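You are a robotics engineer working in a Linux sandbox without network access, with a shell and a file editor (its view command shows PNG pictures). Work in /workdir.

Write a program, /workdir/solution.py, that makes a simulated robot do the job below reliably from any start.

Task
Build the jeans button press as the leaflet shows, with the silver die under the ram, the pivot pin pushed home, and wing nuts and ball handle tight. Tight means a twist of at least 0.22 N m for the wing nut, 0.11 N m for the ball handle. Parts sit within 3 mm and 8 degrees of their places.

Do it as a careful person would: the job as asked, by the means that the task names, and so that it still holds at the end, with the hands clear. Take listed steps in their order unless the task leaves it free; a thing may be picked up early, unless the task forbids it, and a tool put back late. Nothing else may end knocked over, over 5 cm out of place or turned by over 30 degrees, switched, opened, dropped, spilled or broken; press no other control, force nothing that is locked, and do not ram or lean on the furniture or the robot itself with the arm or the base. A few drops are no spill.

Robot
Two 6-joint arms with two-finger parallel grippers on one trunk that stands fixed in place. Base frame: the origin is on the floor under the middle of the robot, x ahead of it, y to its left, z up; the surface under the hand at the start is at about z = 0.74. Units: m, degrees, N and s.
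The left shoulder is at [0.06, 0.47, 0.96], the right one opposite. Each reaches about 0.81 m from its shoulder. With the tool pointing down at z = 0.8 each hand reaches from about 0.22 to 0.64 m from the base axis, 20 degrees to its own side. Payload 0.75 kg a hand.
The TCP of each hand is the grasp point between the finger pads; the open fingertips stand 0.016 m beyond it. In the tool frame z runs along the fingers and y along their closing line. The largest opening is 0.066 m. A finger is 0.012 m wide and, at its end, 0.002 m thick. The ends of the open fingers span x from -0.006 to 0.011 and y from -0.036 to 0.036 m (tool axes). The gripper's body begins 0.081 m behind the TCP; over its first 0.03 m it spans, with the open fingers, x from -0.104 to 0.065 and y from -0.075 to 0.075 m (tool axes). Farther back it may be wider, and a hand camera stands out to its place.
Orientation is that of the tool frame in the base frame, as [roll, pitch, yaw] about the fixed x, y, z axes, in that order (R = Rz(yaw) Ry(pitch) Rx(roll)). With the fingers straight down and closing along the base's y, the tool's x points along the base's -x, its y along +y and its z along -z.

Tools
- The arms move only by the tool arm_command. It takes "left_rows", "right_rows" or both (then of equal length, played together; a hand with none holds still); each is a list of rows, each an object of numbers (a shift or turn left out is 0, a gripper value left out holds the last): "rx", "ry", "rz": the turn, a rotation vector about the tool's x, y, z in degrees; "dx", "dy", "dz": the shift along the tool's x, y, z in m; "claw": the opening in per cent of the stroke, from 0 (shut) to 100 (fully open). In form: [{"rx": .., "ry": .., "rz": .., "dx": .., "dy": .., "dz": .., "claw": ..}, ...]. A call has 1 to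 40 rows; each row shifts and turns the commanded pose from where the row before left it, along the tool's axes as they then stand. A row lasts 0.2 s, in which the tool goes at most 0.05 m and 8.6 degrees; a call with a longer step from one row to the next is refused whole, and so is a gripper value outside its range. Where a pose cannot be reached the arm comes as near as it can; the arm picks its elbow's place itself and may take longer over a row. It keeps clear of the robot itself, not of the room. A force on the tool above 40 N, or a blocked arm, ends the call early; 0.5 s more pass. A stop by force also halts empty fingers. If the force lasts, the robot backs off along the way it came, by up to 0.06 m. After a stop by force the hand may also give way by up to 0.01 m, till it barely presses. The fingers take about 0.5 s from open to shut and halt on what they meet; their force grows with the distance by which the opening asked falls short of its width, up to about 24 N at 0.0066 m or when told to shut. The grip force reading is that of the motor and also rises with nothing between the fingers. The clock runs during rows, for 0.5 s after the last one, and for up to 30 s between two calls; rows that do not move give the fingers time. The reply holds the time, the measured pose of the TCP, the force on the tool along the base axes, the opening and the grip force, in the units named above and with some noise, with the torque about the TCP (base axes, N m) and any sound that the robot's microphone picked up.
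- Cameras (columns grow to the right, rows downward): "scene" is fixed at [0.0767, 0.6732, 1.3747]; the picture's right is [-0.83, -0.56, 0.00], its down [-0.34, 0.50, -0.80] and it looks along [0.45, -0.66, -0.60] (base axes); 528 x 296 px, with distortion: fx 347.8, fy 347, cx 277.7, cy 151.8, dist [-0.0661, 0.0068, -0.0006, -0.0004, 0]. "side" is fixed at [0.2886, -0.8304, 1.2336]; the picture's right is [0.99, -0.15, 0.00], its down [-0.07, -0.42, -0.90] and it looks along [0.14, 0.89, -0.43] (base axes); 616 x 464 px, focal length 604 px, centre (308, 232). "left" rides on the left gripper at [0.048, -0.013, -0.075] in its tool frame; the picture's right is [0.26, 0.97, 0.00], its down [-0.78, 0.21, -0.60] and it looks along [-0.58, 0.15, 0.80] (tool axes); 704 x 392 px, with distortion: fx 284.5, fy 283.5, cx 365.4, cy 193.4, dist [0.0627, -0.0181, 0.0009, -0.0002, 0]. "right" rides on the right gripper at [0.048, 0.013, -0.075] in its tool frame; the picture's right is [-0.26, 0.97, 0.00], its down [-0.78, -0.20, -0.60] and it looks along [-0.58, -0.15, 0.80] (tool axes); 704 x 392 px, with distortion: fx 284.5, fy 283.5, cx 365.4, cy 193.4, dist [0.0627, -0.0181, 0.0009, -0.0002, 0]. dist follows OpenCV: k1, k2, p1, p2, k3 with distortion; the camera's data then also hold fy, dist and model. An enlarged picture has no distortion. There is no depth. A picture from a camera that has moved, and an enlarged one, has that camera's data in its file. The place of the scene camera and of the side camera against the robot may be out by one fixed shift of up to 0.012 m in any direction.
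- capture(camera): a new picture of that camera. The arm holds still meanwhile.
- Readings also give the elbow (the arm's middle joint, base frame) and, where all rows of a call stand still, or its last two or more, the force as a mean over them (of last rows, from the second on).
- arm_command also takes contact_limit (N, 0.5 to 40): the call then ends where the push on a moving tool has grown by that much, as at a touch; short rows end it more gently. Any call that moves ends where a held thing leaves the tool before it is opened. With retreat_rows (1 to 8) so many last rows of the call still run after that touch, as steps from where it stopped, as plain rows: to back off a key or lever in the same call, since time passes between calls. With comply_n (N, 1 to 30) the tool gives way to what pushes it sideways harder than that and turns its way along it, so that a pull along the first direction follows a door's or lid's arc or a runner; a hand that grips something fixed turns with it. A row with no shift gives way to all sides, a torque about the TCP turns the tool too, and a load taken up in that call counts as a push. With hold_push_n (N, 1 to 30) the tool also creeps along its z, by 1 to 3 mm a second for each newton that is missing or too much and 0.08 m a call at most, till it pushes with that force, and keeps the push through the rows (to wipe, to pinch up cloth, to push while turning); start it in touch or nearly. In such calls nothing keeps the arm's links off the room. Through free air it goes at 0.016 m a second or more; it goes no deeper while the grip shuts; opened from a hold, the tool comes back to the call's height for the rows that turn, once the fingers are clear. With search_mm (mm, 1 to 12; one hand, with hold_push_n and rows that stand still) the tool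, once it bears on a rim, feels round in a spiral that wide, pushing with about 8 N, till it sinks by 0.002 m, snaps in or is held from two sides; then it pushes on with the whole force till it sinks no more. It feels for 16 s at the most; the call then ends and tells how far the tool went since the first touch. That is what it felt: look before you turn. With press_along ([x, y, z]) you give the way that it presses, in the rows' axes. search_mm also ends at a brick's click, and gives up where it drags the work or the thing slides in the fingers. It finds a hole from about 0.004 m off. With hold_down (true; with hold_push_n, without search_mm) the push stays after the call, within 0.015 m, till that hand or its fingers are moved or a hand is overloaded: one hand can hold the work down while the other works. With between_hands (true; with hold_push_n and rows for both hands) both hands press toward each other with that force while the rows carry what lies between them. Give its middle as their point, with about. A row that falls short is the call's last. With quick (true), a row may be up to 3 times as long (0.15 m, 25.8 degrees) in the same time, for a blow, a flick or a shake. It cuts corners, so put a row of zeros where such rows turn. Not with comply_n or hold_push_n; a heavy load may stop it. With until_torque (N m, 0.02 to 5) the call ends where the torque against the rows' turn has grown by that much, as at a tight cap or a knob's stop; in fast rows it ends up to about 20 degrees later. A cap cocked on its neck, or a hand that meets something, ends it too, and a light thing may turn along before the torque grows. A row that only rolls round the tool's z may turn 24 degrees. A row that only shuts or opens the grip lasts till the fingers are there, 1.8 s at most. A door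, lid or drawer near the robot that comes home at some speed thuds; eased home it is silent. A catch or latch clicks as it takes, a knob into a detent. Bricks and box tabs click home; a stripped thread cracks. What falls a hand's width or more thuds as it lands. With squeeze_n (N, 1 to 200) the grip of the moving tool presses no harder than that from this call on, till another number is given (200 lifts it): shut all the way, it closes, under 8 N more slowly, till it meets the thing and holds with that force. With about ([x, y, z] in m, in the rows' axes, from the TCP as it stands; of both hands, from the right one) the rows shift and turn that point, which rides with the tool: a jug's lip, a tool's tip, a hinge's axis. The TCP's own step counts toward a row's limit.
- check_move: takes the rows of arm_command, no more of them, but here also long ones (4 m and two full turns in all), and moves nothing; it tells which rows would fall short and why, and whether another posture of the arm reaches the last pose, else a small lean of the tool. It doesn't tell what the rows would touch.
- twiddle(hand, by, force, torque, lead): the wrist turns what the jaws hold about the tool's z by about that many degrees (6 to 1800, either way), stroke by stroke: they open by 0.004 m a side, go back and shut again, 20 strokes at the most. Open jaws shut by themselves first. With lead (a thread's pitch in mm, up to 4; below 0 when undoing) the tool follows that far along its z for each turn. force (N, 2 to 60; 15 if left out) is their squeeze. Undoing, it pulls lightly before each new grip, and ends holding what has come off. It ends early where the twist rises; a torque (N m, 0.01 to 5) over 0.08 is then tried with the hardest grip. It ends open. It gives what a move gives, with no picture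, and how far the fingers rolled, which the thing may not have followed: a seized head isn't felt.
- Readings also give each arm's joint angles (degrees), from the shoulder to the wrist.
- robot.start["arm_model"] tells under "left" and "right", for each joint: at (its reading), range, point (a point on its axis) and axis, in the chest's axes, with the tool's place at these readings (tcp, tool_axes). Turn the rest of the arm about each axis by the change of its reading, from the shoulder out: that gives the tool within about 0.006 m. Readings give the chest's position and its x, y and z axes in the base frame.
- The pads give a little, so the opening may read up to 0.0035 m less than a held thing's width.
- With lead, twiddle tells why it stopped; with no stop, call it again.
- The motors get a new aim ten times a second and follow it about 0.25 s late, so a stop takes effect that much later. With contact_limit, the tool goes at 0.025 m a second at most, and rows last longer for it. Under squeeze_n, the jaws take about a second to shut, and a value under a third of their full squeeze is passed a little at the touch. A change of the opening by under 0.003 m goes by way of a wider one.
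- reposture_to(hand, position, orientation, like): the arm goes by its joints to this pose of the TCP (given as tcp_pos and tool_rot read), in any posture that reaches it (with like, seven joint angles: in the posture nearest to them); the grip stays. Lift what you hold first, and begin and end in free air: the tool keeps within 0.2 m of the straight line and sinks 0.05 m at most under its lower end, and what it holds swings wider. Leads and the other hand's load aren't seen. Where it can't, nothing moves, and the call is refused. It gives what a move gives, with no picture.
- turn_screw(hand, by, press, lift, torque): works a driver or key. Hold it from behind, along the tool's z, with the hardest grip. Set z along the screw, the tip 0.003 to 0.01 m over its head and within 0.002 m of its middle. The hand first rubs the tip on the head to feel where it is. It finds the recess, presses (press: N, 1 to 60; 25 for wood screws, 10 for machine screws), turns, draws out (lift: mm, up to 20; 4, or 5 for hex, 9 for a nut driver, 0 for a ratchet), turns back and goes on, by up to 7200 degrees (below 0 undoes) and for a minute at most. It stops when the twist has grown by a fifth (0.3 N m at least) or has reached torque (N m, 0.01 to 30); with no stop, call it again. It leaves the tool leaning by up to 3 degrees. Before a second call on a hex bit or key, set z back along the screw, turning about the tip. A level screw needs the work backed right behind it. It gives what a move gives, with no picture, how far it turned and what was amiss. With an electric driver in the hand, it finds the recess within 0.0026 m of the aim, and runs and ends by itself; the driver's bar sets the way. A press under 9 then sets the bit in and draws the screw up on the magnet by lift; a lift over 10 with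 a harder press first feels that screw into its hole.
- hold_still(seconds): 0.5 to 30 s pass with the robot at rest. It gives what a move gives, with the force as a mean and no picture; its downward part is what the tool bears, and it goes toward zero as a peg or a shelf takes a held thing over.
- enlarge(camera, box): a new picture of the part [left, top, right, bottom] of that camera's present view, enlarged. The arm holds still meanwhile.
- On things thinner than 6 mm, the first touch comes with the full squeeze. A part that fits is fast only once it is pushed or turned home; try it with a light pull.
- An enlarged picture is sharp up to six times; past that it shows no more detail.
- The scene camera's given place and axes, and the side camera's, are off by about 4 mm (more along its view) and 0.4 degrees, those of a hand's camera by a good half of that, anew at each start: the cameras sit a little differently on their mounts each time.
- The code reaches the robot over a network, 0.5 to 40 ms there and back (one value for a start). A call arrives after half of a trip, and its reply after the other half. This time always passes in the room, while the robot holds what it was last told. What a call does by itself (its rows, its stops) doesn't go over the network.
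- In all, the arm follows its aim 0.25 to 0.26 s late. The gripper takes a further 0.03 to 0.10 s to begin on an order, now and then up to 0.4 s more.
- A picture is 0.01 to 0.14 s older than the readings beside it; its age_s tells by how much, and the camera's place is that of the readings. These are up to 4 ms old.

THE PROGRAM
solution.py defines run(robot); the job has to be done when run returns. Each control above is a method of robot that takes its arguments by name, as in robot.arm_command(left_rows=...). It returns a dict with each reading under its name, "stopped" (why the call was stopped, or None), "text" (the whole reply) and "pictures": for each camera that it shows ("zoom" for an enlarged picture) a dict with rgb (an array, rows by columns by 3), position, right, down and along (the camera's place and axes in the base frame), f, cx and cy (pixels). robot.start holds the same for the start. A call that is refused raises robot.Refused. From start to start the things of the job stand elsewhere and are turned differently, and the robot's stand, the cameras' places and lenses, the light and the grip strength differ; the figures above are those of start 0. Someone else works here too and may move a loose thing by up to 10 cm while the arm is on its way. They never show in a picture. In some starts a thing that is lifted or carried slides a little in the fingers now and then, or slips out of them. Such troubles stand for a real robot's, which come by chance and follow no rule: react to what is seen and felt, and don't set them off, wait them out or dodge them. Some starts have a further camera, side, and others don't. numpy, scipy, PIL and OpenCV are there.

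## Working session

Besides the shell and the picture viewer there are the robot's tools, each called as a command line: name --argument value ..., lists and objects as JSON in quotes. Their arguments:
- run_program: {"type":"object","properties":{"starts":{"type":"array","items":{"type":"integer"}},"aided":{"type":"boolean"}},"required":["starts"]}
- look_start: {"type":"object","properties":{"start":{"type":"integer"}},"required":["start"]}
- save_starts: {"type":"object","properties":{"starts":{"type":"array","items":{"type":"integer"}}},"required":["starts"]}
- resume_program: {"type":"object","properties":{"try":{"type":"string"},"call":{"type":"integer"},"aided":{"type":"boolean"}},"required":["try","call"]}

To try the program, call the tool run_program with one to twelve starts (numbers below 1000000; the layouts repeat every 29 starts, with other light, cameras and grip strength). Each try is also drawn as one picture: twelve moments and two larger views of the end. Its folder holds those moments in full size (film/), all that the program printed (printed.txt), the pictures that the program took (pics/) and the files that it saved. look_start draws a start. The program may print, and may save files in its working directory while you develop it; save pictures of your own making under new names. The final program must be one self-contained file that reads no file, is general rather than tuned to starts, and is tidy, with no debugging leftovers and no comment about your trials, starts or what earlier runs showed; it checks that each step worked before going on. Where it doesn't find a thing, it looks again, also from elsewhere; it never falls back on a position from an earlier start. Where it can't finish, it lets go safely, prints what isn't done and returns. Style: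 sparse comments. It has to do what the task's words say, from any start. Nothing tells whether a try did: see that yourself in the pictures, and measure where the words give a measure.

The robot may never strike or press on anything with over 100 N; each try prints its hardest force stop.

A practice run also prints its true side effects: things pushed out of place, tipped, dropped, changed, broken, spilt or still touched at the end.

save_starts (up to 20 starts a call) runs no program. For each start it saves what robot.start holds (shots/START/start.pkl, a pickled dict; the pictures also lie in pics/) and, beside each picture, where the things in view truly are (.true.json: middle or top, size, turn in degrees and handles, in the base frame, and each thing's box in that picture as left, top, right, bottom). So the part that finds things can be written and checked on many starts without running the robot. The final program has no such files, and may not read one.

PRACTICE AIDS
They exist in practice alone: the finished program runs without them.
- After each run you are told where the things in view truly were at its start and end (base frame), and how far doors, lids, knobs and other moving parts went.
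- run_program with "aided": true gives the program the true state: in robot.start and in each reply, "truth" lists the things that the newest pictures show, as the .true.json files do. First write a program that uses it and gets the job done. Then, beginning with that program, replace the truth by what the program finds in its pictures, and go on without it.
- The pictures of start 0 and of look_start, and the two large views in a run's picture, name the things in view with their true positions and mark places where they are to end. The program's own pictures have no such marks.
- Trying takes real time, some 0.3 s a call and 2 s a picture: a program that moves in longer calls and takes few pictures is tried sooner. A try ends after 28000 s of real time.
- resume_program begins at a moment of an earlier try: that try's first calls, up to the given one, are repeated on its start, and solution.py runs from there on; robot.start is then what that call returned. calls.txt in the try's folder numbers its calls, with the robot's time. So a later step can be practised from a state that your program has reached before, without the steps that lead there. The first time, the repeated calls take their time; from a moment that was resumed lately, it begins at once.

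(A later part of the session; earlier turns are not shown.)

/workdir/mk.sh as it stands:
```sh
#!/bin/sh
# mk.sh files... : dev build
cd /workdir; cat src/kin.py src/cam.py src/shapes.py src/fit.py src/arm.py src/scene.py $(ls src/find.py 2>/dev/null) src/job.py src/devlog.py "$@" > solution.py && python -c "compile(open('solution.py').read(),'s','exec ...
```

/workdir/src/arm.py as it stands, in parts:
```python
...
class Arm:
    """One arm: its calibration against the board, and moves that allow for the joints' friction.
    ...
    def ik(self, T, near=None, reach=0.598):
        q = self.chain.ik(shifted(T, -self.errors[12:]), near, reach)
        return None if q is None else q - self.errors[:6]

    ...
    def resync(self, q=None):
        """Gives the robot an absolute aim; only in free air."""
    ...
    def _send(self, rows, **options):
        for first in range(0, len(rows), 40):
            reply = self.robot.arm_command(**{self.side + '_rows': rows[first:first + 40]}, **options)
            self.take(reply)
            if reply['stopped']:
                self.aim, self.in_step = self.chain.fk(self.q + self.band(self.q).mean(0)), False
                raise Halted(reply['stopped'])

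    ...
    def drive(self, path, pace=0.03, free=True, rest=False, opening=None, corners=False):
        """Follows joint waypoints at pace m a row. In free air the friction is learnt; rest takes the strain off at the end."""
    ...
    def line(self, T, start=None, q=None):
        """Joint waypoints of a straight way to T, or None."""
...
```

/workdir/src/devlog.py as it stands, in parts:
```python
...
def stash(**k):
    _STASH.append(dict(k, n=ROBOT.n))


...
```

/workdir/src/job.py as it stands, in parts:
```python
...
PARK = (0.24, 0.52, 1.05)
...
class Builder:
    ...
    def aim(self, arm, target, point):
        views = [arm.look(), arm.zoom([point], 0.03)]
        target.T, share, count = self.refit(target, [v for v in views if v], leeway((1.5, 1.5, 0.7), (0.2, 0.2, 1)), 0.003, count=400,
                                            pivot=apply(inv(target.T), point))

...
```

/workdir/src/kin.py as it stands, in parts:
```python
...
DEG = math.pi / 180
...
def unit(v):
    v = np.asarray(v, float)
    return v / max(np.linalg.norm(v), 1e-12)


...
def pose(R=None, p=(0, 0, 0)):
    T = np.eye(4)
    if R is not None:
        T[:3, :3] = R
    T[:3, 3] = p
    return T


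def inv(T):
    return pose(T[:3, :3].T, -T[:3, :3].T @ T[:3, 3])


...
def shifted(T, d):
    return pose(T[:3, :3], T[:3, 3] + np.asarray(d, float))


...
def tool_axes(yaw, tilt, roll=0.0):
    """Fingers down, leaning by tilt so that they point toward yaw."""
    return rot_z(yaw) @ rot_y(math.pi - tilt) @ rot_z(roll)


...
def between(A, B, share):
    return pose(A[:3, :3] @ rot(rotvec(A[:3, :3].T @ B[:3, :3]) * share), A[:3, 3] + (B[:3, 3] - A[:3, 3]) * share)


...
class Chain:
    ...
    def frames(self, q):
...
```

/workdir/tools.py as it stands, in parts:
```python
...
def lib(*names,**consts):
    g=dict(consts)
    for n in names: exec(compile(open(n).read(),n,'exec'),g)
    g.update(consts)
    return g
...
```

run_program --starts '[0,13,2]' --aided true

```text
start 0: the program ran to its end; ended at 235 s after 154 calls; force stops 0; side effects: none; picture: runs/010_start0/film.png
truly, at the start (base frame, m): press frame middle [0.456, -0.292, 0.831], turned 91.0 degrees; washer middle [0.322, 0.075, 0.755], turned -90.0 degrees; washer middle [0.322, 0.025, 0.755], turned -90.0 degrees; button die middle [0.568, 0.231, 0.759], turned 135.0 degrees; rivet die middle [0.408, 0.153, 0.759], turned 6.0 degrees; eyelet die middle [0.286, -0.073, 0.759], turned -98.0 degrees; return spring middle [0.535, 0.317, 0.759], turned 120.0 degrees; press ram middle [0.35, 0.357, 0.783], turned 77.0 degrees; press lever middle [0.614, -0.109, 0.756], turned -105.0 degrees; pivot pin middle [0.378, -0.21, 0.754], turned -90.0 degrees; wing nut middle [0.329, 0.139, 0.755], turned 107.0 degrees; wing nut middle [0.581, 0.037, 0.755], turned 42.0 degrees; ball handle middle [0.613, -0.348, 0.763], turned 122.0 degrees; press base middle [0.479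, -0.02, 0.765], turned -90.0 degrees; grey project board middle [0.482, -0.02, 0.758], turned -90.0 degrees
truly, at the end (base frame, m): press frame middle [0.49, -0.029, 0.851], turned -89.0 degrees; washer middle [0.491, -0.114, 0.777], turned -105.0 degrees; washer middle [0.489, 0.057, 0.783], turned -29.0 degrees; button die middle [0.568, 0.231, 0.759], turned 135.0 degrees; rivet die middle [0.408, 0.153, 0.759], turned 6.0 degrees; eyelet die middle [0.286, -0.073, 0.759], turned -98.0 degrees; return spring middle [0.535, 0.317, 0.759], turned 120.0 degrees; press ram middle [0.35, 0.357, 0.783], turned 77.0 degrees; press lever middle [0.614, -0.109, 0.756], turned -105.0 degrees; pivot pin middle [0.378, -0.21, 0.754], turned -90.0 degrees; wing nut middle [0.329, 0.139, 0.755], turned 107.0 degrees; wing nut middle [0.581, 0.037, 0.755], turned 42.0 degrees; ball handle middle [0.613, -0.348, 0.763], turned 122.0 degrees; press base middle [0.477, -0.024, 0.765], turned -90.0 degrees; grey project board middle [0.482, -0.02, 0.758], turned -90.0 degrees; button press leaflet middle [0.815, 0.003, 0.873], turned -91.0 degrees

start 13: the program ran to its end; ended at 168 s after 102 calls; force stops 0; side effects: press washer0 is still touched; picture: runs/010_start13/film.png
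truly, at the start (base frame, m): press frame middle [0.591, -0.372, 0.831], turned -92.0 degrees; washer middle [0.322, -0.025, 0.755], turned -90.0 degrees; washer middle [0.322, -0.075, 0.755], turned -90.0 degrees; button die middle [0.396, 0.01, 0.759], turned 26.0 degrees; rivet die middle [0.383, 0.089, 0.759], turned 146.0 degrees; eyelet die middle [0.531, 0.245, 0.753], turned 112.0 degrees; return spring middle [0.581, 0.168, 0.759], turned -15.0 degrees; press ram middle [0.409, 0.267, 0.749], turned -1.0 degrees; press lever middle [0.384, -0.122, 0.756], turned -90.0 degrees; pivot pin middle [0.378, -0.31, 0.754], turned -90.0 degrees; wing nut middle [0.536, 0.116, 0.755], turned 176.0 degrees; wing nut middle [0.3, -0.296, 0.755], turned -42.0 degrees; ball handle middle [0.31, -0.205, 0.763], turned 41.0 degrees; press base middle [0.479, -0.12, 0.765], turned -90.0 degrees; grey project board middle [0.482, -0.12, 0.758], turned -90.0 degrees
truly, at the end (base frame, m): press frame middle [0.49, -0.126, 0.851], turned -89.0 degrees; washer middle [0.322, -0.023, 0.785], turned -90.0 degrees; washer middle [0.489, -0.04, 0.777], turned -179.0 degrees; button die middle [0.337, 0.027, 0.757], turned 74.0 degrees; rivet die middle [0.383, 0.089, 0.759], turned 146.0 degrees; eyelet die middle [0.531, 0.245, 0.753], turned 112.0 degrees; return spring middle [0.581, 0.168, 0.759], turned -15.0 degrees; press ram middle [0.409, 0.267, 0.749], turned -1.0 degrees; press lever middle [0.384, -0.122, 0.756], turned -90.0 degrees; pivot pin middle [0.378, -0.31, 0.754], turned -90.0 degrees; wing nut middle [0.536, 0.116, 0.755], turned 176.0 degrees; wing nut middle [0.3, -0.296, 0.755], turned -42.0 degrees; ball handle middle [0.31, -0.205, 0.763],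 turned 41.0 degrees; grey project board middle [0.482, -0.12, 0.758], turned -90.0 degrees; press base middle [0.477, -0.12, 0.765], turned -89.0 degrees
Traceback (most recent call last):
  File "solution.py", line 1209, in run
    try: main(ROBOT)
         ~~~~^^^^^^^
  File "solution.py", line 1289, in main
    finish(b, p, *build(b, p, sc.base, at(I, 5 + x, 13, 29.9), 0.0091, 0.0016, 0.025, stop=0.0045), over=0)
                  ~~~~~^^^^^^^^^^^^^^^^^^^^^^^^^^^^^^^^^^^^^^^^^^^^^^^^^^^^^^^^^^^^^^^^^^^^^^^^^^^
  File "solution.py", line 1266, in build
    b.go(arm, put.q_lifted)
    ~~~~^^^^^^^^^^^^^^^^^^^
  File "solution.py", line 1005, in go
    raise Setback('no free way')
<run_path>.Setback: no free way

start 2: the program ran to its end; ended at 141 s after 86 calls; force stops 0; side effects: none; picture: runs/010_start2/film.png
truly, at the start (base frame, m): press frame middle [0.593, -0.29, 0.831], turned 164.0 degrees; washer middle [0.322, 0.125, 0.755], turned -90.0 degrees; washer middle [0.322, 0.075, 0.755], turned -90.0 degrees; button die middle [0.504, 0.226, 0.759], turned 164.0 degrees; rivet die middle [0.329, 0.285, 0.759], turned -59.0 degrees; eyelet die middle [0.278, 0.059, 0.759], turned 173.0 degrees; return spring middle [0.565, 0.152, 0.759], turned -71.0 degrees; press ram middle [0.57, -0.096, 0.789], turned 41.0 degrees; press lever middle [0.384, 0.028, 0.756], turned -90.0 degrees; pivot pin middle [0.378, -0.16, 0.754], turned -90.0 degrees; wing nut middle [0.351, 0.209, 0.755], turned 70.0 degrees; wing nut middle [0.306, -0.248, 0.755], turned 68.0 degrees; ball handle middle [0.317, -0.303, 0.763], turned -42.0 degrees; press base middle [0.479, 0.03, 0.765], turned -90.0 degrees; grey project board middle [0.482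, 0.03, 0.758], turned -90.0 degrees
truly, at the end (base frame, m): press frame middle [0.491, 0.021, 0.851], turned -90.0 degrees; washer middle [0.322, 0.125, 0.755], turned -90.0 degrees; washer middle [0.491, 0.107, 0.777], turned -46.0 degrees; button die middle [0.504, 0.226, 0.759], turned 164.0 degrees; rivet die middle [0.329, 0.285, 0.759], turned -59.0 degrees; eyelet die middle [0.278, 0.059, 0.759], turned 173.0 degrees; return spring middle [0.565, 0.152, 0.759], turned -71.0 degrees; press ram middle [0.57, -0.096, 0.789], turned 41.0 degrees; press lever middle [0.384, 0.028, 0.756], turned -90.0 degrees; pivot pin middle [0.378, -0.16, 0.754], turned -90.0 degrees; wing nut middle [0.351, 0.209, 0.755], turned 70.0 degrees; wing nut middle [0.306, -0.248, 0.755], turned 68.0 degrees; ball handle middle [0.317, -0.303, 0.763], turned -42.0 degrees; grey project board middle [0.482, 0.03, 0.758], turned -90.0 degrees; press base middle [0.478, 0.027, 0.765], turned -90.0 degrees; button press leaflet middle [0.813, 0.014, 0.873], turned -92.0 degrees
ROBOT)
         ~~~~^^^^^^^
  File "solution.py", line 1289, in main
    finish(b, p, *build(b, p, sc.base, at(I, 5 + x, 13, 29.9), 0.0091, 0.0016, 0.025, stop=0.0045), over=0)
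                  ~~~~~^^^^^^^^^^^^^^^^^^^^^^^^^^^^^^^^^^^^^^^^^^^^^^^^^^^^^^^^^^^^^^^^^^^^^^^^^^^
  File "solution.py", line 1262, in build
    pick, put = b.plan(part, shifted(P, -way * stop), -way * rise, spins)
                ~~~~~~^^^^^^^^^^^^^^^^^^^^^^^^^^^^^^^^^^^^^^^^^^^^^^^^^^^
  File "solution.py", line 1120, in plan
    raise Setback('no grip for the ' + part.kind)
<run_path>.Setback: no grip for the washer
```

```bash
cd /workdir && cat runs/010_start0/notes.txt | cut -c1-220; grep -v "go \|miss" runs/010_start13/notes.txt | head -50 | cut -c1-200
```

```text
[24] left 12 (0.8002003409771312, 0, 0) [ 0.3  0.1 -0.2 -1.3 -0.6 -1.8] [-2.7 -1.5 -1.   5.9  1.6  0.4]
[44] right 12 (0.8134166996163867, -1, 0) [ 1.   0.1 -0.  -3.2  0.6  0.5] [ 2.3 -0.  -0.7 10.7  4.   0.4]
[44] missing []
[44] checkpoint survey
[44] plan frame right ((28, 0, 132), 'y', 26, 10) 30 1 0.213
[44] go right 1 [ 39.   35.   70.8 -19.7  93.2 -49. ]
[45]   miss [-0.6  1.6 -2.3] [ 0.1  0.1  0.1  0.4 -0.4  0.3]
[46]   fit frame [-0.1  0.6  0.2] [-0.2  0.2 -0.5] 0.722 150
[48]   at [1.  0.1 0.2]
[49]   width 26.8 of 26
[50]   lifted [ 1.5 -2.3 -4. ]
[50] go right 3 [ 34.6  38.   61.5  30.   63.9 116.8]
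[51]   miss [-0.8  1.8 -3.9] [ 0.   0.4  0.1  0.7 -0.2  0.2]
[52]   fit frame [-0.9 -0.   0.9] [-0.2  0.2 -0.2] 0.771 106
[52]    TRUE frame [  0.  -2. 116.] yaw -1 tilt 1 | base [479. -20. 765.] -90
[54]   fit base [0.1 0.6 0.8] [0. 0. 0.] 0.967 188
[56]   tap [0. 0. 0.] [-2.2  6.4 20. ] sunk -0.991
[58]   tap [0. 0. 0.] [-1.   2.5 20. ] sunk -1.03
[60]   tap [0. 0. 0.] [-2.5  5.2 19. ] sunk -0.0368
[62]   tap [0. 0. 0.] [-3.9  3.4 19.5] sunk -0.462
[64]   tap [0. 0. 0.] [-0.6 -2.  19.9] sunk -0.93
[66]   tap [0. 0. 0.] [ 1.4  0.3 20.2] sunk -1.22
[68]   tap [-0.2  0.   0. ] [ 1.2 -2.5 18.6] sunk 0.401
[70]   tap [-0.2  0.   0. ] [ 0.3 -2.2 18. ] sunk 1.01
[72]   tap [-0.2  0.2  0. ] [ 0.1 -2.6 17.7] sunk 1.33
[74]   tap [-0.2  0.2  0. ] [ 0.8 -1.8 18.1] sunk 0.919
[76]   tap [-0.2  0.2  0. ] [ 1.2  3.6 20. ] sunk -0.965
[78]   tap [-0.2  0.2  0. ] [-0.7 -1.1 13.2] sunk 5.84
[79]   seated [0.2 0.2 1. ]
[82]    TRUE frame [ 0.2 -1.1 85. ] yaw 0 tilt 0 | base [478. -24. 765.] -89
[82] checkpoint frame
[82] plan washer left ((0, 0, 1), 'y', 18, 2.5) 20 -1 1.22
[82] go right 1 [-18.7 -34.9 123.2   3.2  91.1  -1. ]
[83]   miss [-2.2 -0.2  4.8] [-0.  -1.6  0.  -0.3 -0.1  0.3]
[83] go left 1 [-54.3  32.8  95.6 -18.2  37.7  52. ]
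[84]   miss [ 0.7  0.3 -1.6] [ 0.1  0.3 -0.3  0.2  0.2 -0.3]
[85]   fit washer [-0.2  0.3  0.5] [-0.2 -0.   0.3] 0.807 260
[87]   at [ 2.9 -2.5 -0.9]
[89]   at [ 1.5 -0.3  1. ]
[91]   at [ 1.1 -0.   0. ]
[92]   width 16.7 of 18
[93]   lifted [ 0.3 -0.3  0.2]
[93] go left 1 [-45.5  45.1  68.6   8.3  48.  -17.3]
[94]   miss [-0.4 -1.  -1.5] [-0.1  0.2  0.  -0.  -0.3  0.2]
[95]   fit washer [-0.6 -0.1  0.5] [-1.   0.4 -0. ] 0.863 190
[95]    TRUE washer [-106.7 -167.2  -11. ] yaw -1 tilt 0 | base [478. -24. 765.] -89
[95]    TRUE washer [-87.7   2.4  40. ] yaw 58 tilt 2 | base [478. -24. 765.] -89
[97]   fit base [-2.1 -0.9  1.1] [-0.2  0.2  1. ] 0.343 124
[99]   tap [0. 0. 0.] [ 0.3 -0.5  3.7] sunk 0.859
[101]   tap [-0.2  0.5  0. ] [-0.5 -1.   3.5] sunk 1.07
[103]   tap [0.  0.7 0. ] [1.4 0.5 3.5] sunk 1.14
[105]   tap [-0.7  0.8  0. ] [-0.6  1.   3.5] sunk 1.14
[107]   tap [-1.2  0.3  0. ] [ 0.6 -0.5  2.9] sunk 1.65
[109]   tap [-1.7  0.3  0. ] [-2.8  2.1  2.9] sunk 1.66
[111]   tap [-1.8 -0.2  0. ] [-1.3 -1.   3.4] sunk 1.17
[113]   tap [0.  1.7 0. ] [-2.2  3.4  3. ] sunk 1.58
[115]   tap [0.3 1.7 0. ] [-0.5  1.8  3. ] sunk 1.55
[117]   tap [ 1.7 -1.8 -0. ] [ 2.2 -1.8  3.4] sunk 1.16
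[119]   tap [ 1.8  1.7 -0. ] [ 3.1 -0.2  3.3] sunk 1.3
[121]   tap [ 1.3  2.  -0. ] [1.3 1.8 3.3] sunk 1.29
[123]   tap [-2.3 -0.2  0. ] [-1.3 -0.6  2. ] sunk 2.57
[124]   seated [ 1.2 -1.2  2. ]
[127]    TRUE washer [-106.7 -167.2  -11. ] yaw -1 tilt 0 | base [478. -24. 765.] -89
[127]    TRUE washer [-86.8  -0.6  17. ] yaw 60 tilt 47 | base [478. -24. 765.] -89
[127] plan washer right ((0, 0, 1), 'y', 18, 2.5) 20 1 0.833
[127] go left 1 [ 15.2 -34.3 123.    1.3  92.1   0.1]
[128]   miss [-2.7 -1.2  0.4] [-0.2 -0.9  0.4  0.1  0.  -0.3]
[128] go right 2 [ 59.1  44.8  72.6  17.   45.3 141.4]
[129]   miss [ 2.  -0.8  5.6] [-0.1 -0.6 -0.  -0.7  0.4  0.1]
[130]   fit washer [0.7 0.6 0.4] [-0.   0.   0.2] 0.954 260
[132]   at [-2.4  2.2 -0.5]
[134]   at [-0.2 -0.   0.2]
[135]   width 16.6 of 18
[136]   lifted [1.1 1.9 4.8]
[136] go right 3 [ 33.5  39.4  79.5  21.1  46.9 127.3]
[137]   miss [-1.3 -3.6 -2.5] [-0.1 -0.2  0.7 -0.5 -0.3  0.2]
[138]   fit washer [-0.2  1.4  0.7] [-1.6  0.9 -0. ] 0.873 209
[138]    TRUE washer [85.2 -2.6 41. ] yaw -15 tilt 4 | base [478. -24. 765.] -89
[138]    TRUE washer [-86.8  -0.6  17. ] yaw 60 tilt 47 | base [478. -24. 765.] -89
[140]   fit base [ 0.8 -2.1 -1.7] [-0.  -0.1 -0.6] 0.96 128
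[142]   tap [0. 0. 0.] [0.3 0.4 3. ] sunk 1.6
[144]   tap [-0.2 -0.3  0. ] [ 1.5 -0.4  5. ] sunk -0.421
[146]   tap [-0.7 -0.3  0. ] [-0.3  0.5  2.1] sunk 2.48
[148]   tap [-0.7 -1.   0. ] [-0.8 -1.5  5.2] sunk -0.636
[150]   tap [-1.3  0.5  0. ] [-0.7  0.7  0.3] sunk 4.35
[151]   seated [0.8 0.1 1.1]
[154]    TRUE washer [85.  1. 11.] yaw -15 tilt 0 | base [477. -24. 765.] -90
[154]    TRUE washer [-86.  -1.  17.] yaw 61 tilt 45 | base [477. -24. 765.] -90
[154] checkpoint washers
[154] cpu 9.35 clock 235
[24] left 9 (0.7360865274782166, 0, 0) [ 1.1 -0.1 -0.3 -4.  -0.9  0.5] [-1.5  2.3  0.4  4.2  2.4 -1. ]
[44] right 11 (0.7055150467376263, 0, 0) [-0.2 -0.1  0.2  0.6 -0.5 -3. ] [ 1.6  1.6  0.3  8.4 -0.5  0.5]
[44] checkpoint survey
[44] plan frame right ((28, 0, 132), 'x', 27.4, 10) 10 -1 0.0209
[46]   fit frame [-0.4  0.5  0.2] [ 0.1 -0.1  0.3] 0.679 166
[48]   at [ 4.2 -1.   4.2]
[50]   at [2.  0.5 5. ]
[52]   at [ 0.9 -0.6 -0. ]
[53]   width 27.9 of 27.4
[54]   lifted [-1.2 -1.2 -7.2]
[56]   fit frame [0.5 1.  0.1] [ 0.2 -0.2  0.2] 0.665 162
[56]    TRUE frame [  0.   2. 114.] yaw 0 tilt 1 | base [ 479. -120.  765.] -90
[58]   fit base [-0.1  0.4  0.1] [ 0.  -0.  -0.1] 0.852 43
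[60]   tap [0. 0. 0.] [ 1.7 -0.9 19.2] sunk -0.224
[62]   tap [-0.2  0.   0. ] [-1.3 -1.  11.6] sunk 7.36
[63]   seated [ 0.5 -1.2 -0.2]
[66]    TRUE frame [ 0. -1. 85.] yaw 0 tilt 0 | base [ 479. -120.  765.] -90
[66] checkpoint frame
[66] plan washer right ((0, 0, 1), 'y', 18, 2.5) 30 1 2.13
[68]   fit washer [-0.   1.   0.6] [ 0.1  0.1 -0.2] 0.886 260
[70]   at [-0.2 -0.8  0.8]
[71]   width 16.4 of 18
[72]   lifted [2.2 2.5 1.6]
[75]   fit washer [ 1.1 -0.4  2.3] [ 0.6 -0.3  0. ] 0.927 169
[75]    TRUE washer [-100. -170.  -11.] yaw 0 tilt 0 | base [ 479. -120.  765.] -90
[75]    TRUE washer [-82.  -1.  42.] yaw -90 tilt 6 | base [ 479. -120.  765.] -90
[77]   fit base [0.4 0.2 0.6] [0.  0.  0.1] 0.952 101
[79]   tap [0. 0. 0.] [ 0.9 -0.4  5. ] sunk -0.433
[81]   tap [-0.5  0.2 -0. ] [0.1 1.1 5.7] sunk -1.14
[83]   tap [-0.7 -0.5 -0. ] [-1.  -0.3  6. ] sunk -1.42
[85]   tap [ 0.  -0.7 -0. ] [ 1.3 -0.6  2.8] sunk 1.84
[87]   tap [-0.7 -1.  -0. ] [ 0.8 -0.1  4.6] sunk -0.0306
[89]   tap [-1.  -1.3 -0. ] [-1.7 -1.3  4.7] sunk -0.117
[91]   tap [-1.3  1.2  0. ] [-1.7 -0.2  1.7] sunk 2.93
[92]   seated [ 1.  -0.6  1.4]
[95]    TRUE washer [-102.7 -166.3  -11. ] yaw -1 tilt 0 | base [ 477. -120.  765.] -89
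[95]    TRUE washer [-84.8   0.4  11. ] yaw -90 tilt 0 | base [ 477. -120.  765.] -89
[95] plan washer right ((0, 0, 1), 'y', 18, 2.5) 10 1 0.849
[98]   fit washer [0.  1.1 0.7] [-0.1  0.1  0.5] 0.835 260
[100]   at [ 0.5  0.4 -0.5]
[101]   width 16.7 of 18
[102]   lifted [ 0.7  3.4 -0.8]
[102] Traceback (most recent call last):
  File "solution.py", line 1209, in run
    try: main(ROBOT)
         ~~~~^^^^^^^
  File "solution.py", line 1289, in main
    finish(b, p, *build(b, p, sc.base, at(I, 5 + x, 13, 29.9), 0.0091, 0.0016, 0.025, stop=0.0045), over=0)
                  ~~~~~^^^^^^^^^^^^^^^^^^^^^^^^^^^^^^^^^^^^^^^^^^^^^^^^^^^^^^^^^^^^^^^^^^^^^^^^^^^
  File "solution.py", line 1266, in build
```

View /workdir/runs/010_start0/film.png

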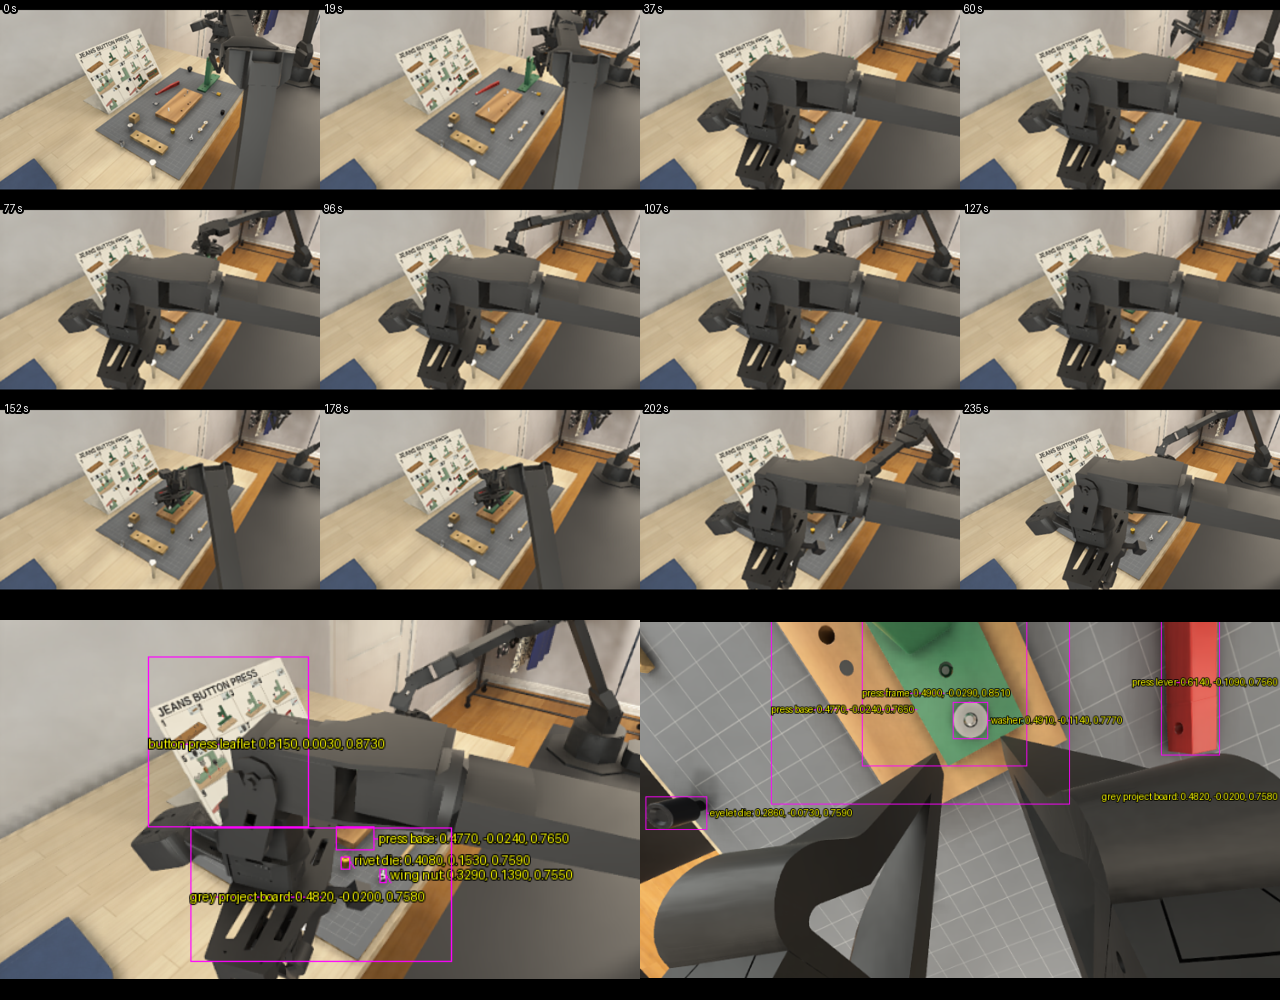

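```bash
cd /workdir && python - <<'EOF'
import pickle
log=pickle.load(open('runs/010_start13/log.pkl','rb'))
last=None
for n,name,kw,r in log:
    for t in r.get('truth',[]):
        if t['name']=='button die' and r.get('pictures'):
            if (t['centre'],t['tilt'])!=last: print(n,name,r.get('clock'),t['centre'],t['tilt'])
            last=(t['centre'],t['tilt']); seen=n
print([ (n,name,r.get('right_tcp_pos')) for n,name,kw,r in log[64:76]])
print([n for n,name,kw,r in log if r.get('pictures') and any(t['name']=='button die' for t in r.get('truth',[]))])
EOF
cat > exp/e8.py <<'EOF'


def main(robot):
    rng = np.random.default_rng(int(robot.start['left_tcp_pos'][0] * 1e4))
    arms = [Arm(robot, s) for s in ('left', 'right')]
    for arm in arms:
        arm.resync()
        arm.drive([arm.ik(pose(tool_axes(0.3 * arm.sign, 0), np.multiply(PARK, (1, arm.sign, 1))))])
    arm = arms[1]
    for p, yaw, tilt in (((0.50, -0.10, 0.98), 40, 30), ((0.34, -0.25, 0.96), 30, 10), ((0.54, 0.0, 0.97), 30, 45)):
        q0 = arm.ik(pose(tool_axes(yaw * DEG, tilt * DEG), p))
        arm.resync(q0)
        home = arm.aim
        for k in range(90):
            kind = rng.integers(6)
            if kind == 0: rows = [{}]
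            else:
                size = rng.choice([0.0005, 0.002, 0.005, 0.012, 0.025])
                d = unit(rng.normal(size=3) - (arm.aim[:3, 3] - home[:3, 3]) / 0.03) * size
                goal = shifted(arm.aim, d); rows = []; start = arm.aim
                n = 1 if kind < 4 else 4
                for j in range(n):
                    T = between(start, goal, (j + 1) / n); step = inv(arm.aim) @ T
                    rows.append(dict(zip(('dx', 'dy', 'dz'), step[:3, 3].tolist()))); arm.aim = T
                rows += [{}] * int(rng.integers(3))
            arm._send(rows)
            stash(aim=arm.aim, q=arm.q, qa=arm.chain.ik(arm.aim, arm.q), rows=rows, clock=robot.clock, F=robot.last['right_force'], M=robot.last['right_ft_torque'], raw=robot.last['right_joint angles'], told=arm.told)
EOF
./mk.sh exp/e8.py
```

```text
0 start 0.0 [0.396, 0.01, 0.759] 0
98 enlarge None [0.337, 0.027, 0.757] 90
[(64, 'arm_command', [0.4926, -0.1541, 0.9036]), (65, 'arm_command', [0.4872, -0.1537, 0.9464]), (66, 'enlarge', None), (67, 'arm_command', [0.3179, -0.1028, 0.8013]), (68, 'enlarge', None), (69, 'arm_command', [0.3187, -0.096, 0.7874]), (70, 'arm_command', [0.3187, -0.0822, 0.7647]), (71, 'arm_command', [0.3195, -0.0815, 0.7652]), (72, 'arm_command', [0.3219, -0.0801, 0.797]), (73, 'arm_command', [0.4624, -0.0393, 0.8519]), (74, 'arm_command', [0.4824, -0.042, 0.8176]), (75, 'enlarge', None)]
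[0, 6, 7, 9, 10, 12, 13, 15, 16, 18, 19, 22, 23, 26, 27, 29, 30, 32, 33, 35, 36, 38, 39, 42, 43, 46, 56, 57, 58, 66, 68, 75, 76, 77, 95, 98]
```

run_program --starts '[0,2]' --aided true

```text
start 0: the program ran to its end; ended at 306 s after 277 calls; force stops 0; side effects: none; picture: runs/011_start0/film.png
truly, at the start (base frame, m): press frame middle [0.456, -0.292, 0.831], turned 91.0 degrees; washer middle [0.322, 0.075, 0.755], turned -90.0 degrees; washer middle [0.322, 0.025, 0.755], turned -90.0 degrees; button die middle [0.568, 0.231, 0.759], turned 135.0 degrees; rivet die middle [0.408, 0.153, 0.759], turned 6.0 degrees; eyelet die middle [0.286, -0.073, 0.759], turned -98.0 degrees; return spring middle [0.535, 0.317, 0.759], turned 120.0 degrees; press ram middle [0.35, 0.357, 0.783], turned 77.0 degrees; press lever middle [0.614, -0.109, 0.756], turned -105.0 degrees; pivot pin middle [0.378, -0.21, 0.754], turned -90.0 degrees; wing nut middle [0.329, 0.139, 0.755], turned 107.0 degrees; wing nut middle [0.581, 0.037, 0.755], turned 42.0 degrees; ball handle middle [0.613, -0.348, 0.763], turned 122.0 degrees; press base middle [0.479, -0.02, 0.765], turned -90.0 degrees; grey project board middle [0.482, -0.02, 0.758], turned -90.0 degrees
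truly, at the end (base frame, m): press frame middle [0.456, -0.292, 0.831], turned 91.0 degrees; washer middle [0.322, 0.075, 0.755], turned -90.0 degrees; washer middle [0.322, 0.025, 0.755], turned -90.0 degrees; button die middle [0.568, 0.231, 0.759], turned 135.0 degrees; rivet die middle [0.408, 0.153, 0.759], turned 6.0 degrees; eyelet die middle [0.286, -0.073, 0.759], turned -98.0 degrees; return spring middle [0.535, 0.317, 0.759], turned 120.0 degrees; press ram middle [0.35, 0.357, 0.783], turned 77.0 degrees; press lever middle [0.614, -0.109, 0.756], turned -105.0 degrees; pivot pin middle [0.378, -0.21, 0.754], turned -90.0 degrees; wing nut middle [0.329, 0.139, 0.755], turned 107.0 degrees; wing nut middle [0.581, 0.037, 0.755], turned 42.0 degrees; ball handle middle [0.613, -0.348, 0.763], turned 122.0 degrees; press base middle [0.479, -0.02, 0.765], turned -90.0 degrees; grey project board middle [0.482, -0.02, 0.758], turned -90.0 degrees; button press leaflet middle [0.815, 0.003, 0.873], turned -91.0 degrees

start 2: the program ran to its end; ended at 306 s after 277 calls; force stops 0; side effects: none; picture: runs/011_start2/film.png
truly, at the start (base frame, m): press frame middle [0.593, -0.29, 0.831], turned 164.0 degrees; washer middle [0.322, 0.125, 0.755], turned -90.0 degrees; washer middle [0.322, 0.075, 0.755], turned -90.0 degrees; button die middle [0.504, 0.226, 0.759], turned 164.0 degrees; rivet die middle [0.329, 0.285, 0.759], turned -59.0 degrees; eyelet die middle [0.278, 0.059, 0.759], turned 173.0 degrees; return spring middle [0.565, 0.152, 0.759], turned -71.0 degrees; press ram middle [0.57, -0.096, 0.789], turned 41.0 degrees; press lever middle [0.384, 0.028, 0.756], turned -90.0 degrees; pivot pin middle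 [0.378, -0.16, 0.754], turned -90.0 degrees; wing nut middle [0.351, 0.209, 0.755], turned 70.0 degrees; wing nut middle [0.306, -0.248, 0.755], turned 68.0 degrees; ball handle middle [0.317, -0.303, 0.763], turned -42.0 degrees; press base middle [0.479, 0.03, 0.765], turned -90.0 degrees; grey project board middle [0.482, 0.03, 0.758], turned -90.0 degrees
truly, at the end (base frame, m): press frame middle [0.593, -0.29, 0.831], turned 164.0 degrees; washer middle [0.322, 0.125, 0.755], turned -90.0 degrees; washer middle [0.322, 0.075, 0.755], turned -90.0 degrees; button die middle [0.504, 0.226, 0.759], turned 164.0 degrees; rivet die middle [0.329, 0.285, 0.759], turned -59.0 degrees; eyelet die middle [0.278, 0.059, 0.759], turned 173.0 degrees; return spring middle [0.565, 0.152, 0.759], turned -71.0 degrees; press ram middle [0.57, -0.096, 0.789], turned 41.0 degrees; press lever middle [0.384, 0.028, 0.756], turned -90.0 degrees; pivot pin middle [0.378, -0.16, 0.754], turned -90.0 degrees; wing nut middle [0.351, 0.209, 0.755], turned 70.0 degrees; wing nut middle [0.306, -0.248, 0.755], turned 68.0 degrees; ball handle middle [0.317, -0.303, 0.763], turned -42.0 degrees; press base middle [0.479, 0.03, 0.765], turned -90.0 degrees; grey project board middle [0.482, 0.03, 0.758], turned -90.0 degrees; button press leaflet middle [0.813, 0.014, 0.873], turned -92.0 degrees
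```

```bash
cd /workdir && cat > j1.py <<'EOF'
from tools import *
g=lib('src/kin.py'); globals().update(g)
np.set_printoptions(precision=2,suppress=True,linewidth=220)
S=pickle.load(open('runs/011_start0/stash.pkl','rb'))
for i in range(1,46):
    s,p=S[i],S[i-1]
    n=sum(1 for r in s['rows'] if r)
    print(n,len(s['rows']),'daim',np.degrees(s['qa']-p['qa']),'dq',np.degrees(s['q']-p['q']),'lag',np.degrees(s['qa']-s['q']),'tcp',(s['told'][:3,3]-s['aim'][:3,3])*1e3)
print(np.degrees(S[0]['q']))
EOF
python j1.py; python - <<'EOF'
import pickle,numpy as np
log=pickle.load(open('/workdir/runs/010_start13/log.pkl','rb'))
for n,name,kw,r in log[95:99]: print(n,name,len(kw.get('right_rows',[])),r.get('right_tcp_pos'),r.get('right_tool_rot'),r.get('right_joint angles'))
EOF
grep -A3 "^\[9[5-7]\] go" runs/010_start13/notes.txt
```

```text
1 2 daim [-1.9  -3.58  3.31  1.33  0.22 -2.48] dq [-1.76 -1.12  1.98  1.28  0.09 -2.22] lag [ 0.08 -2.88  0.69 -0.02 -0.32 -0.01] tcp [  3.09   1.69 -24.11]
1 3 daim [-0.02 -0.05 -0.01  0.02  0.06 -0.03] dq [-0.   -0.05  0.09 -0.   -0.03 -0.  ] lag [ 0.06 -2.88  0.59  0.   -0.23 -0.04] tcp [  2.91   1.74 -24.65]
1 2 daim [-0.01  0.03  0.04  0.01 -0.08 -0.01] dq [-0.02 -0.15  0.19 -0.    0.09 -0.01] lag [ 0.07 -2.69  0.44  0.01 -0.4  -0.05] tcp [  2.08   0.84 -24.16]
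4 5 daim [ 2.46  2.22 -1.08 -1.76 -1.07  3.26] dq [ 2.35 -0.01 -0.02 -1.69 -0.91  3.03] lag [ 0.18 -0.47 -0.63 -0.06 -0.56  0.19] tcp [-1.7  -3.91 -9.99]
4 5 daim [-0.55  0.46 -0.65  0.39  0.17 -0.73] dq [-0.28  0.4  -0.56  0.2  -0.06 -0.39] lag [-0.09 -0.41 -0.72  0.13 -0.32 -0.15] tcp [-2.96 -2.05 -9.62]
1 2 daim [-0.44  2.   -1.7   0.3  -0.32 -0.56] dq [-0.35  2.06 -1.47  0.21 -0.33 -0.41] lag [-0.18 -0.46 -0.94  0.22 -0.3  -0.3 ] tcp [ -4.12  -2.13 -11.8 ]
4 6 daim [-0.41 -1.7   3.95  0.23 -2.26 -0.46] dq [-0.37  0.02  2.66  0.2  -1.86 -0.39] lag [-0.22 -2.18  0.34  0.25 -0.71 -0.37] tcp [ -1.29   0.94 -20.67]
1 3 daim [-0.08 -0.89 -0.89  0.1   1.77 -0.17] dq [-0.11 -0.45  0.01  0.17  1.27 -0.21] lag [-0.19 -2.63 -0.55  0.18 -0.2  -0.32] tcp [ -2.52  -0.35 -30.26]
1 3 daim [ 0.01  0.16  0.72 -0.03 -0.88  0.04] dq [ 0.   -0.04 -0.04 -0.01 -0.52  0.  ] lag [-0.19 -2.43  0.21  0.16 -0.56 -0.29] tcp [ -1.08   0.92 -23.66]
1 2 daim [-0.26  0.8   1.01  0.15 -1.82 -0.29] dq [-0.3  -0.01  1.28  0.14 -1.92 -0.32] lag [-0.15 -1.61 -0.05  0.17 -0.47 -0.27] tcp [ -1.77  -0.22 -17.26]
4 5 daim [-0.02 -0.18 -0.09  0.02  0.27 -0.03] dq [-0.01 -0.03  0.05 -0.   -0.02 -0.  ] lag [-0.15 -1.76 -0.19  0.2  -0.17 -0.3 ] tcp [ -1.51   0.01 -19.19]
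1 2 daim [-0.    0.37 -0.37  0.   -0.   -0.01] dq [ 0.01  0.01 -0.2   0.    0.17  0.  ] lag [-0.17 -1.4  -0.37  0.2  -0.35 -0.3 ] tcp [ -2.56  -0.75 -17.14]
0 1 daim [0. 0. 0. 0. 0. 0.] dq [-0.    0.   -0.08  0.    0.06  0.04] lag [-0.17 -1.41 -0.29  0.19 -0.41 -0.35] tcp [ -2.46  -0.65 -16.74]
1 3 daim [ 0.02  0.32 -1.35  0.01  1.03 -0.01] dq [-0.03 -0.05 -1.27 -0.01  1.03 -0.02] lag [-0.11 -1.04 -0.37  0.21 -0.41 -0.33] tcp [ -2.25  -1.26 -13.64]
4 5 daim [-0.95  0.14  1.54  0.68 -1.7  -1.26] dq [-0.92  0.05  0.84  0.7  -1.48 -1.28] lag [-0.15 -0.94  0.34  0.19 -0.62 -0.31] tcp [-0.93  0.54 -8.21]
4 5 daim [ 0.08 -0.11 -0.19 -0.06  0.3   0.11] dq [-0.01  0.01  0.02 -0.   -0.   -0.  ] lag [-0.06 -1.06  0.13  0.13 -0.32 -0.2 ] tcp [ -0.39  -0.   -10.29]
1 2 daim [-0.08  2.45 -3.66  0.08  1.21 -0.13] dq [-0.02  1.86 -2.95  0.08  1.06 -0.09] lag [-0.12 -0.47 -0.58  0.13 -0.17 -0.24] tcp [-2.73 -1.15 -9.15]
4 5 daim [-0.01 -0.3   0.16  0.01  0.13 -0.02] dq [-0.01  0.03 -0.12 -0.    0.23 -0.  ] lag [-0.13 -0.8  -0.3   0.14 -0.26 -0.25] tcp [ -2.04  -0.54 -10.71]
0 1 daim [0. 0. 0. 0. 0. 0.] dq [-0.01  0.   -0.02 -0.   -0.   -0.  ] lag [-0.12 -0.8  -0.28  0.14 -0.26 -0.25] tcp [ -1.94  -0.54 -10.61]
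1 1 daim [-0.25 -0.14 -0.66  0.19  0.8  -0.34] dq [-0.21 -0.04 -0.23  0.12  0.56 -0.33] lag [-0.16 -0.9  -0.71  0.21 -0.03 -0.27] tcp [ -2.86  -1.01 -14.15]
1 3 daim [-0.56 -1.26  0.06  0.41  1.2  -0.75] dq [-0.53  0.03 -0.19  0.4   1.2  -0.72] lag [-0.18 -2.19 -0.46  0.22 -0.03 -0.3 ] tcp [ -1.88   0.11 -25.45]
1 1 daim [ 2.37 -0.65  3.84 -1.77 -3.15  3.26] dq [ 2.04  0.02  2.73 -1.47 -2.46  2.85] lag [ 0.15 -2.86  0.65 -0.09 -0.73  0.11] tcp [  1.34  -0.6  -25.57]
4 6 daim [-0.08 -0.37  0.6   0.05 -0.23 -0.1 ] dq [ 0.08 -0.4   0.92 -0.12 -0.48  0.09] lag [-0.01 -2.83  0.32  0.08 -0.48 -0.08] tcp [  0.    -0.15 -26.96]
0 1 daim [0. 0. 0. 0. 0. 0.] dq [-0.   -0.03  0.04  0.   -0.   -0.  ] lag [-0.01 -2.81  0.28  0.08 -0.47 -0.08] tcp [ -0.1   -0.25 -26.96]
4 6 daim [-0.3  -0.69  0.42  0.23  0.26 -0.42] dq [-0.08 -0.54  0.1   0.07 -0.02 -0.11] lag [-0.23 -2.95  0.6   0.24 -0.19 -0.38] tcp [  0.5    2.74 -25.62]
1 3 daim [-2.52 -0.72 -1.69  1.87  2.38 -3.44] dq [-2.38 -0.99 -0.66  1.71  2.42 -3.24] lag [-0.37 -2.68 -0.43  0.4  -0.23 -0.58] tcp [ -2.98   0.92 -29.99]
1 3 daim [ 0.36  0.2  -1.03 -0.26  0.83  0.48] dq [ 0.02 -0.02 -1.02  0.    0.81  0.01] lag [-0.02 -2.47 -0.45  0.14 -0.21 -0.11] tcp [ -1.1   -1.07 -28.01]
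4 5 daim [ 0.43  0.71 -1.16 -0.31  0.45  0.57] dq [ 0.24 -0.06 -1.09 -0.19  0.34  0.32] lag [ 0.17 -1.69 -0.51  0.02 -0.1   0.14] tcp [ -0.12  -2.35 -20.71]
4 6 daim [-0.1   0.1  -0.48  0.07  0.38 -0.13] dq [ 0.05  0.02 -0.74  0.01  0.59  0.02] lag [ 0.02 -1.61 -0.25  0.08 -0.31 -0.  ] tcp [ -0.59  -1.01 -18.49]
1 1 daim [-0.63  2.24 -3.7   0.43  1.46 -0.81] dq [-0.33  0.88 -3.22  0.2   1.36 -0.41] lag [-0.27 -0.25 -0.73  0.31 -0.21 -0.4 ] tcp [-3.71 -0.55 -8.07]
4 4 daim [ 0.49  1.58 -0.75 -0.34 -0.84  0.63] dq [ 0.1   1.67 -0.9  -0.05 -0.43  0.16] lag [ 0.11 -0.34 -0.58  0.02 -0.61  0.06] tcp [-2.18 -3.42 -8.69]
1 1 daim [-0.   -0.1   0.12  0.   -0.02 -0.  ] dq [ 0.03  0.03 -0.04 -0.05 -0.04  0.03] lag [ 0.08 -0.48 -0.43  0.08 -0.58  0.03] tcp [-1.77 -2.82 -8.94]
1 1 daim [-0.25 -2.47  3.22  0.17 -0.75 -0.32] dq [ 0.    0.04  1.86  0.   -0.45  0.  ] lag [-0.17 -2.99  0.93  0.25 -0.89 -0.3 ] tcp [  0.82   2.11 -25.47]
1 2 daim [ 0.03  0.09 -0.11 -0.02  0.03  0.04] dq [ 0.   -0.03  0.13  0.   -0.    0.  ] lag [-0.14 -2.88  0.69  0.23 -0.86 -0.25] tcp [  0.29   1.34 -25.94]
0 1 daim [0. 0. 0. 0. 0. 0.] dq [-0.   -0.04  0.06 -0.   -0.08  0.  ] lag [-0.14 -2.84  0.63  0.23 -0.78 -0.25] tcp [  0.29   1.34 -25.84]
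1 3 daim [-0.19 -0.44 -0.16  0.13  0.6  -0.25] dq [-0.18 -0.38  0.05  0.16  0.19 -0.19] lag [-0.16 -2.9   0.42  0.2  -0.37 -0.32] tcp [  0.6    1.9  -27.15]
1 1 daim [-0.06 -0.71  0.34  0.04  0.37 -0.07] dq [-0.07 -0.78  0.27  0.01  0.2  -0.08] lag [-0.15 -2.84  0.49  0.22 -0.2  -0.3 ] tcp [  1.48   2.36 -25.54]
4 6 daim [-0.56 -0.62  2.93  0.41 -2.31 -0.76] dq [-0.52 -0.81  3.    0.41 -1.72 -0.71] lag [-0.19 -2.65  0.42  0.22 -0.79 -0.35] tcp [ -0.72   1.15 -24.97]
1 3 daim [-0.   -0.03 -0.05  0.    0.08 -0.  ] dq [-0.01 -0.04  0.05  0.01 -0.01 -0.01] lag [-0.18 -2.64  0.33  0.21 -0.7  -0.34] tcp [ -0.79   0.99 -25.37]
1 1 daim [-1.52  4.   -7.9   0.99  3.92 -1.87] dq [-1.63  1.54 -6.54  0.98  3.18 -1.99] lag [-0.07 -0.18 -1.03  0.22  0.04 -0.22] tcp [-2.86 -2.04 -8.99]
1 3 daim [-2.18 -3.64  5.82  1.56 -2.09 -2.91] dq [-2.02 -1.12  4.5   1.51 -1.46 -2.7 ] lag [-0.23 -2.69  0.29  0.27 -0.59 -0.42] tcp [ -0.57   1.68 -26.15]
1 3 daim [ 2.72 -1.46  3.83 -1.84 -2.47  3.46] dq [ 2.34 -0.95  3.   -1.61 -2.11  2.98] lag [ 0.15 -3.2   1.12  0.05 -0.96  0.06] tcp [  3.09   0.42 -25.74]
1 2 daim [-0.22  0.5  -1.46  0.14  0.96 -0.26] dq [-0.   -0.01 -0.28 -0.    0.39  0.  ] lag [-0.07 -2.7  -0.06  0.18 -0.38 -0.21] tcp [ -0.47  -0.1  -27.91]
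4 6 daim [ 0.06 -0.36  0.66 -0.03 -0.31  0.06] dq [ 0.02 -0.09  0.    0.01  0.02  0.01] lag [-0.03 -2.96  0.6   0.15 -0.71 -0.15] tcp [  1.09   0.79 -26.48]
4 6 daim [-0.05 -0.06  0.06  0.04 -0.   -0.07] dq [-0.02 -0.3   0.26 -0.   -0.06 -0.01] lag [-0.06 -2.72  0.4   0.18 -0.65 -0.21] tcp [  0.44   0.56 -25.33]
[42.7  24.25 75.55 -2.09 49.75  3.73]
95 enlarge 0 None None None
96 arm_command 40 [0.3436, -0.0396, 0.8057] [171.8, -2.0, 133.3] [56.6, 37.7, 0.0, 83.9, 0.2, 49.9, 103.3]
97 arm_command 10 [0.3213, -0.0387, 0.8062] [-179.5, -9.1, 87.9] [56.8, 36.3, 0.0, 86.5, 6.7, 49.8, 144.8]
98 enlarge 0 None None None
[95] go right 1 [ 56.9  36.1  86.8   6.6  49.3 145.3]
[97]   miss [ 0.  -0.9 -0.8] [-0.1  0.2 -0.2  0.1  0.5 -0.4]
[98]   fit washer [0.  1.1 0.7] [-0.1  0.1  0.5] 0.835 260
[100]   at [ 0.5  0.4 -0.5]
```

```bash
cd /workdir && cat > j2.py <<'EOF'
from tools import *
import matplotlib
g=lib('src/kin.py'); globals().update(g)
EOF
python -c "import matplotlib" 2>&1; cat > plot.py <<'EOF'
import numpy as np,cv2
def scatter(panels,out,cols=3,size=(460,330)):
    W,H=size; ims=[]
    pal=[(200,60,60),(40,120,220),(30,160,60),(200,140,0),(140,60,180),(90,90,90)]
    for title,sets in panels:
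        im=np.full((H,W,3),255,np.uint8)
        X=np.concatenate([np.asarray(s[0],float) for s in sets]);Y=np.concatenate([np.asarray(s[1],float) for s in sets])
        x0,x1,y0,y1=X.min(),X.max()+1e-9,Y.min(),Y.max()+1e-9
        f=lambda x,y:(int(45+(x-x0)/(x1-x0)*(W-60)),int(H-25-(y-y0)/(y1-y0)*(H-50)))
        for a,b,hor in((x0,x1,0),(y0,y1,1)):
            st=10**np.floor(np.log10((b-a)/3)); st*=[k for k in(1,2,5,10) if (b-a)/(st*k)<9][0]
            for t in np.arange(np.ceil(a/st)*st,b,st):
                p,q=(f(x0,t),f(x1,t)) if hor else (f(t,y0),f(t,y1))
                cv2.line(im,p,q,(225,225,225)); cv2.putText(im,f'{t:.3g}' if abs(t)>1e-9 else '0',(2,p[1]+4) if hor else (p[0]-10,H-8),0,.38,(0,0,0))
        for k,s in enumerate(sets):
            for x,y in zip(s[0],s[1]): cv2.circle(im,f(x,y),2,pal[k%6],-1)
        cv2.putText(im,title,(50,15),0,.5,(0,0,0)); ims.append(im)
    while len(ims)%cols: ims.append(np.full((H,W,3),255,np.uint8))
    cv2.imwrite(out,np.vstack([np.hstack(ims[i:i+cols]) for i in range(0,len(ims),cols)])[...,::-1])
EOF
cat > j2.py <<'EOF'
from tools import *
from plot import scatter
g=lib('src/kin.py'); globals().update(g)
ch=Chain([.06,-.47,.96])
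P=[[] for _ in range(12)]
for run in (0,2):
  S=pickle.load(open(f'runs/011_start{run}/stash.pkl','rb'))
  for b in range(3):
    s=S[b*90:b*90+90]
    lag=np.degrees([x['qa']-x['q'] for x in s]); dq=np.degrees(np.diff([x['q'] for x in s],axis=0))
    tau=[]
    for x in s:
        T,ax,pt=ch.frames(x['q']); tau.append(np.cross(ax,T[:3,3]-pt)@x['F']+ax@x['M'])
    tau=np.array(tau)
    ok=np.array([len(x['rows'])-sum(1 for r in x['rows'] if r)>=1 for x in s])
    for j in range(6):
        P[j].append((lag[ok,j],tau[ok,j])); P[6+j].append((np.clip(dq[ok[1:],j],-3,3),lag[1:][ok[1:],j]))
scatter([(f'tau vs lag {j}',P[j]) for j in range(6)]+[(f'lag vs dq {j}',P[6+j]) for j in range(6)],'tmp/a.png',3,(500,290))
EOF
python j2.py
```

```text
Traceback (most recent call last):
  File "<string>", line 1, in <module>
    import matplotlib
ModuleNotFoundError: No module named 'matplotlib'Traceback (most recent call last):
  File "/workdir/j2.py", line 10, in <module>
    lag=np.degrees([x['qa']-x['q'] for x in s]); dq=np.degrees(np.diff([x['q'] for x in s],axis=0))
                    ~~~~~~~^~~~~~~
TypeError: unsupported operand type(s) for -: 'NoneType' and 'float'
```

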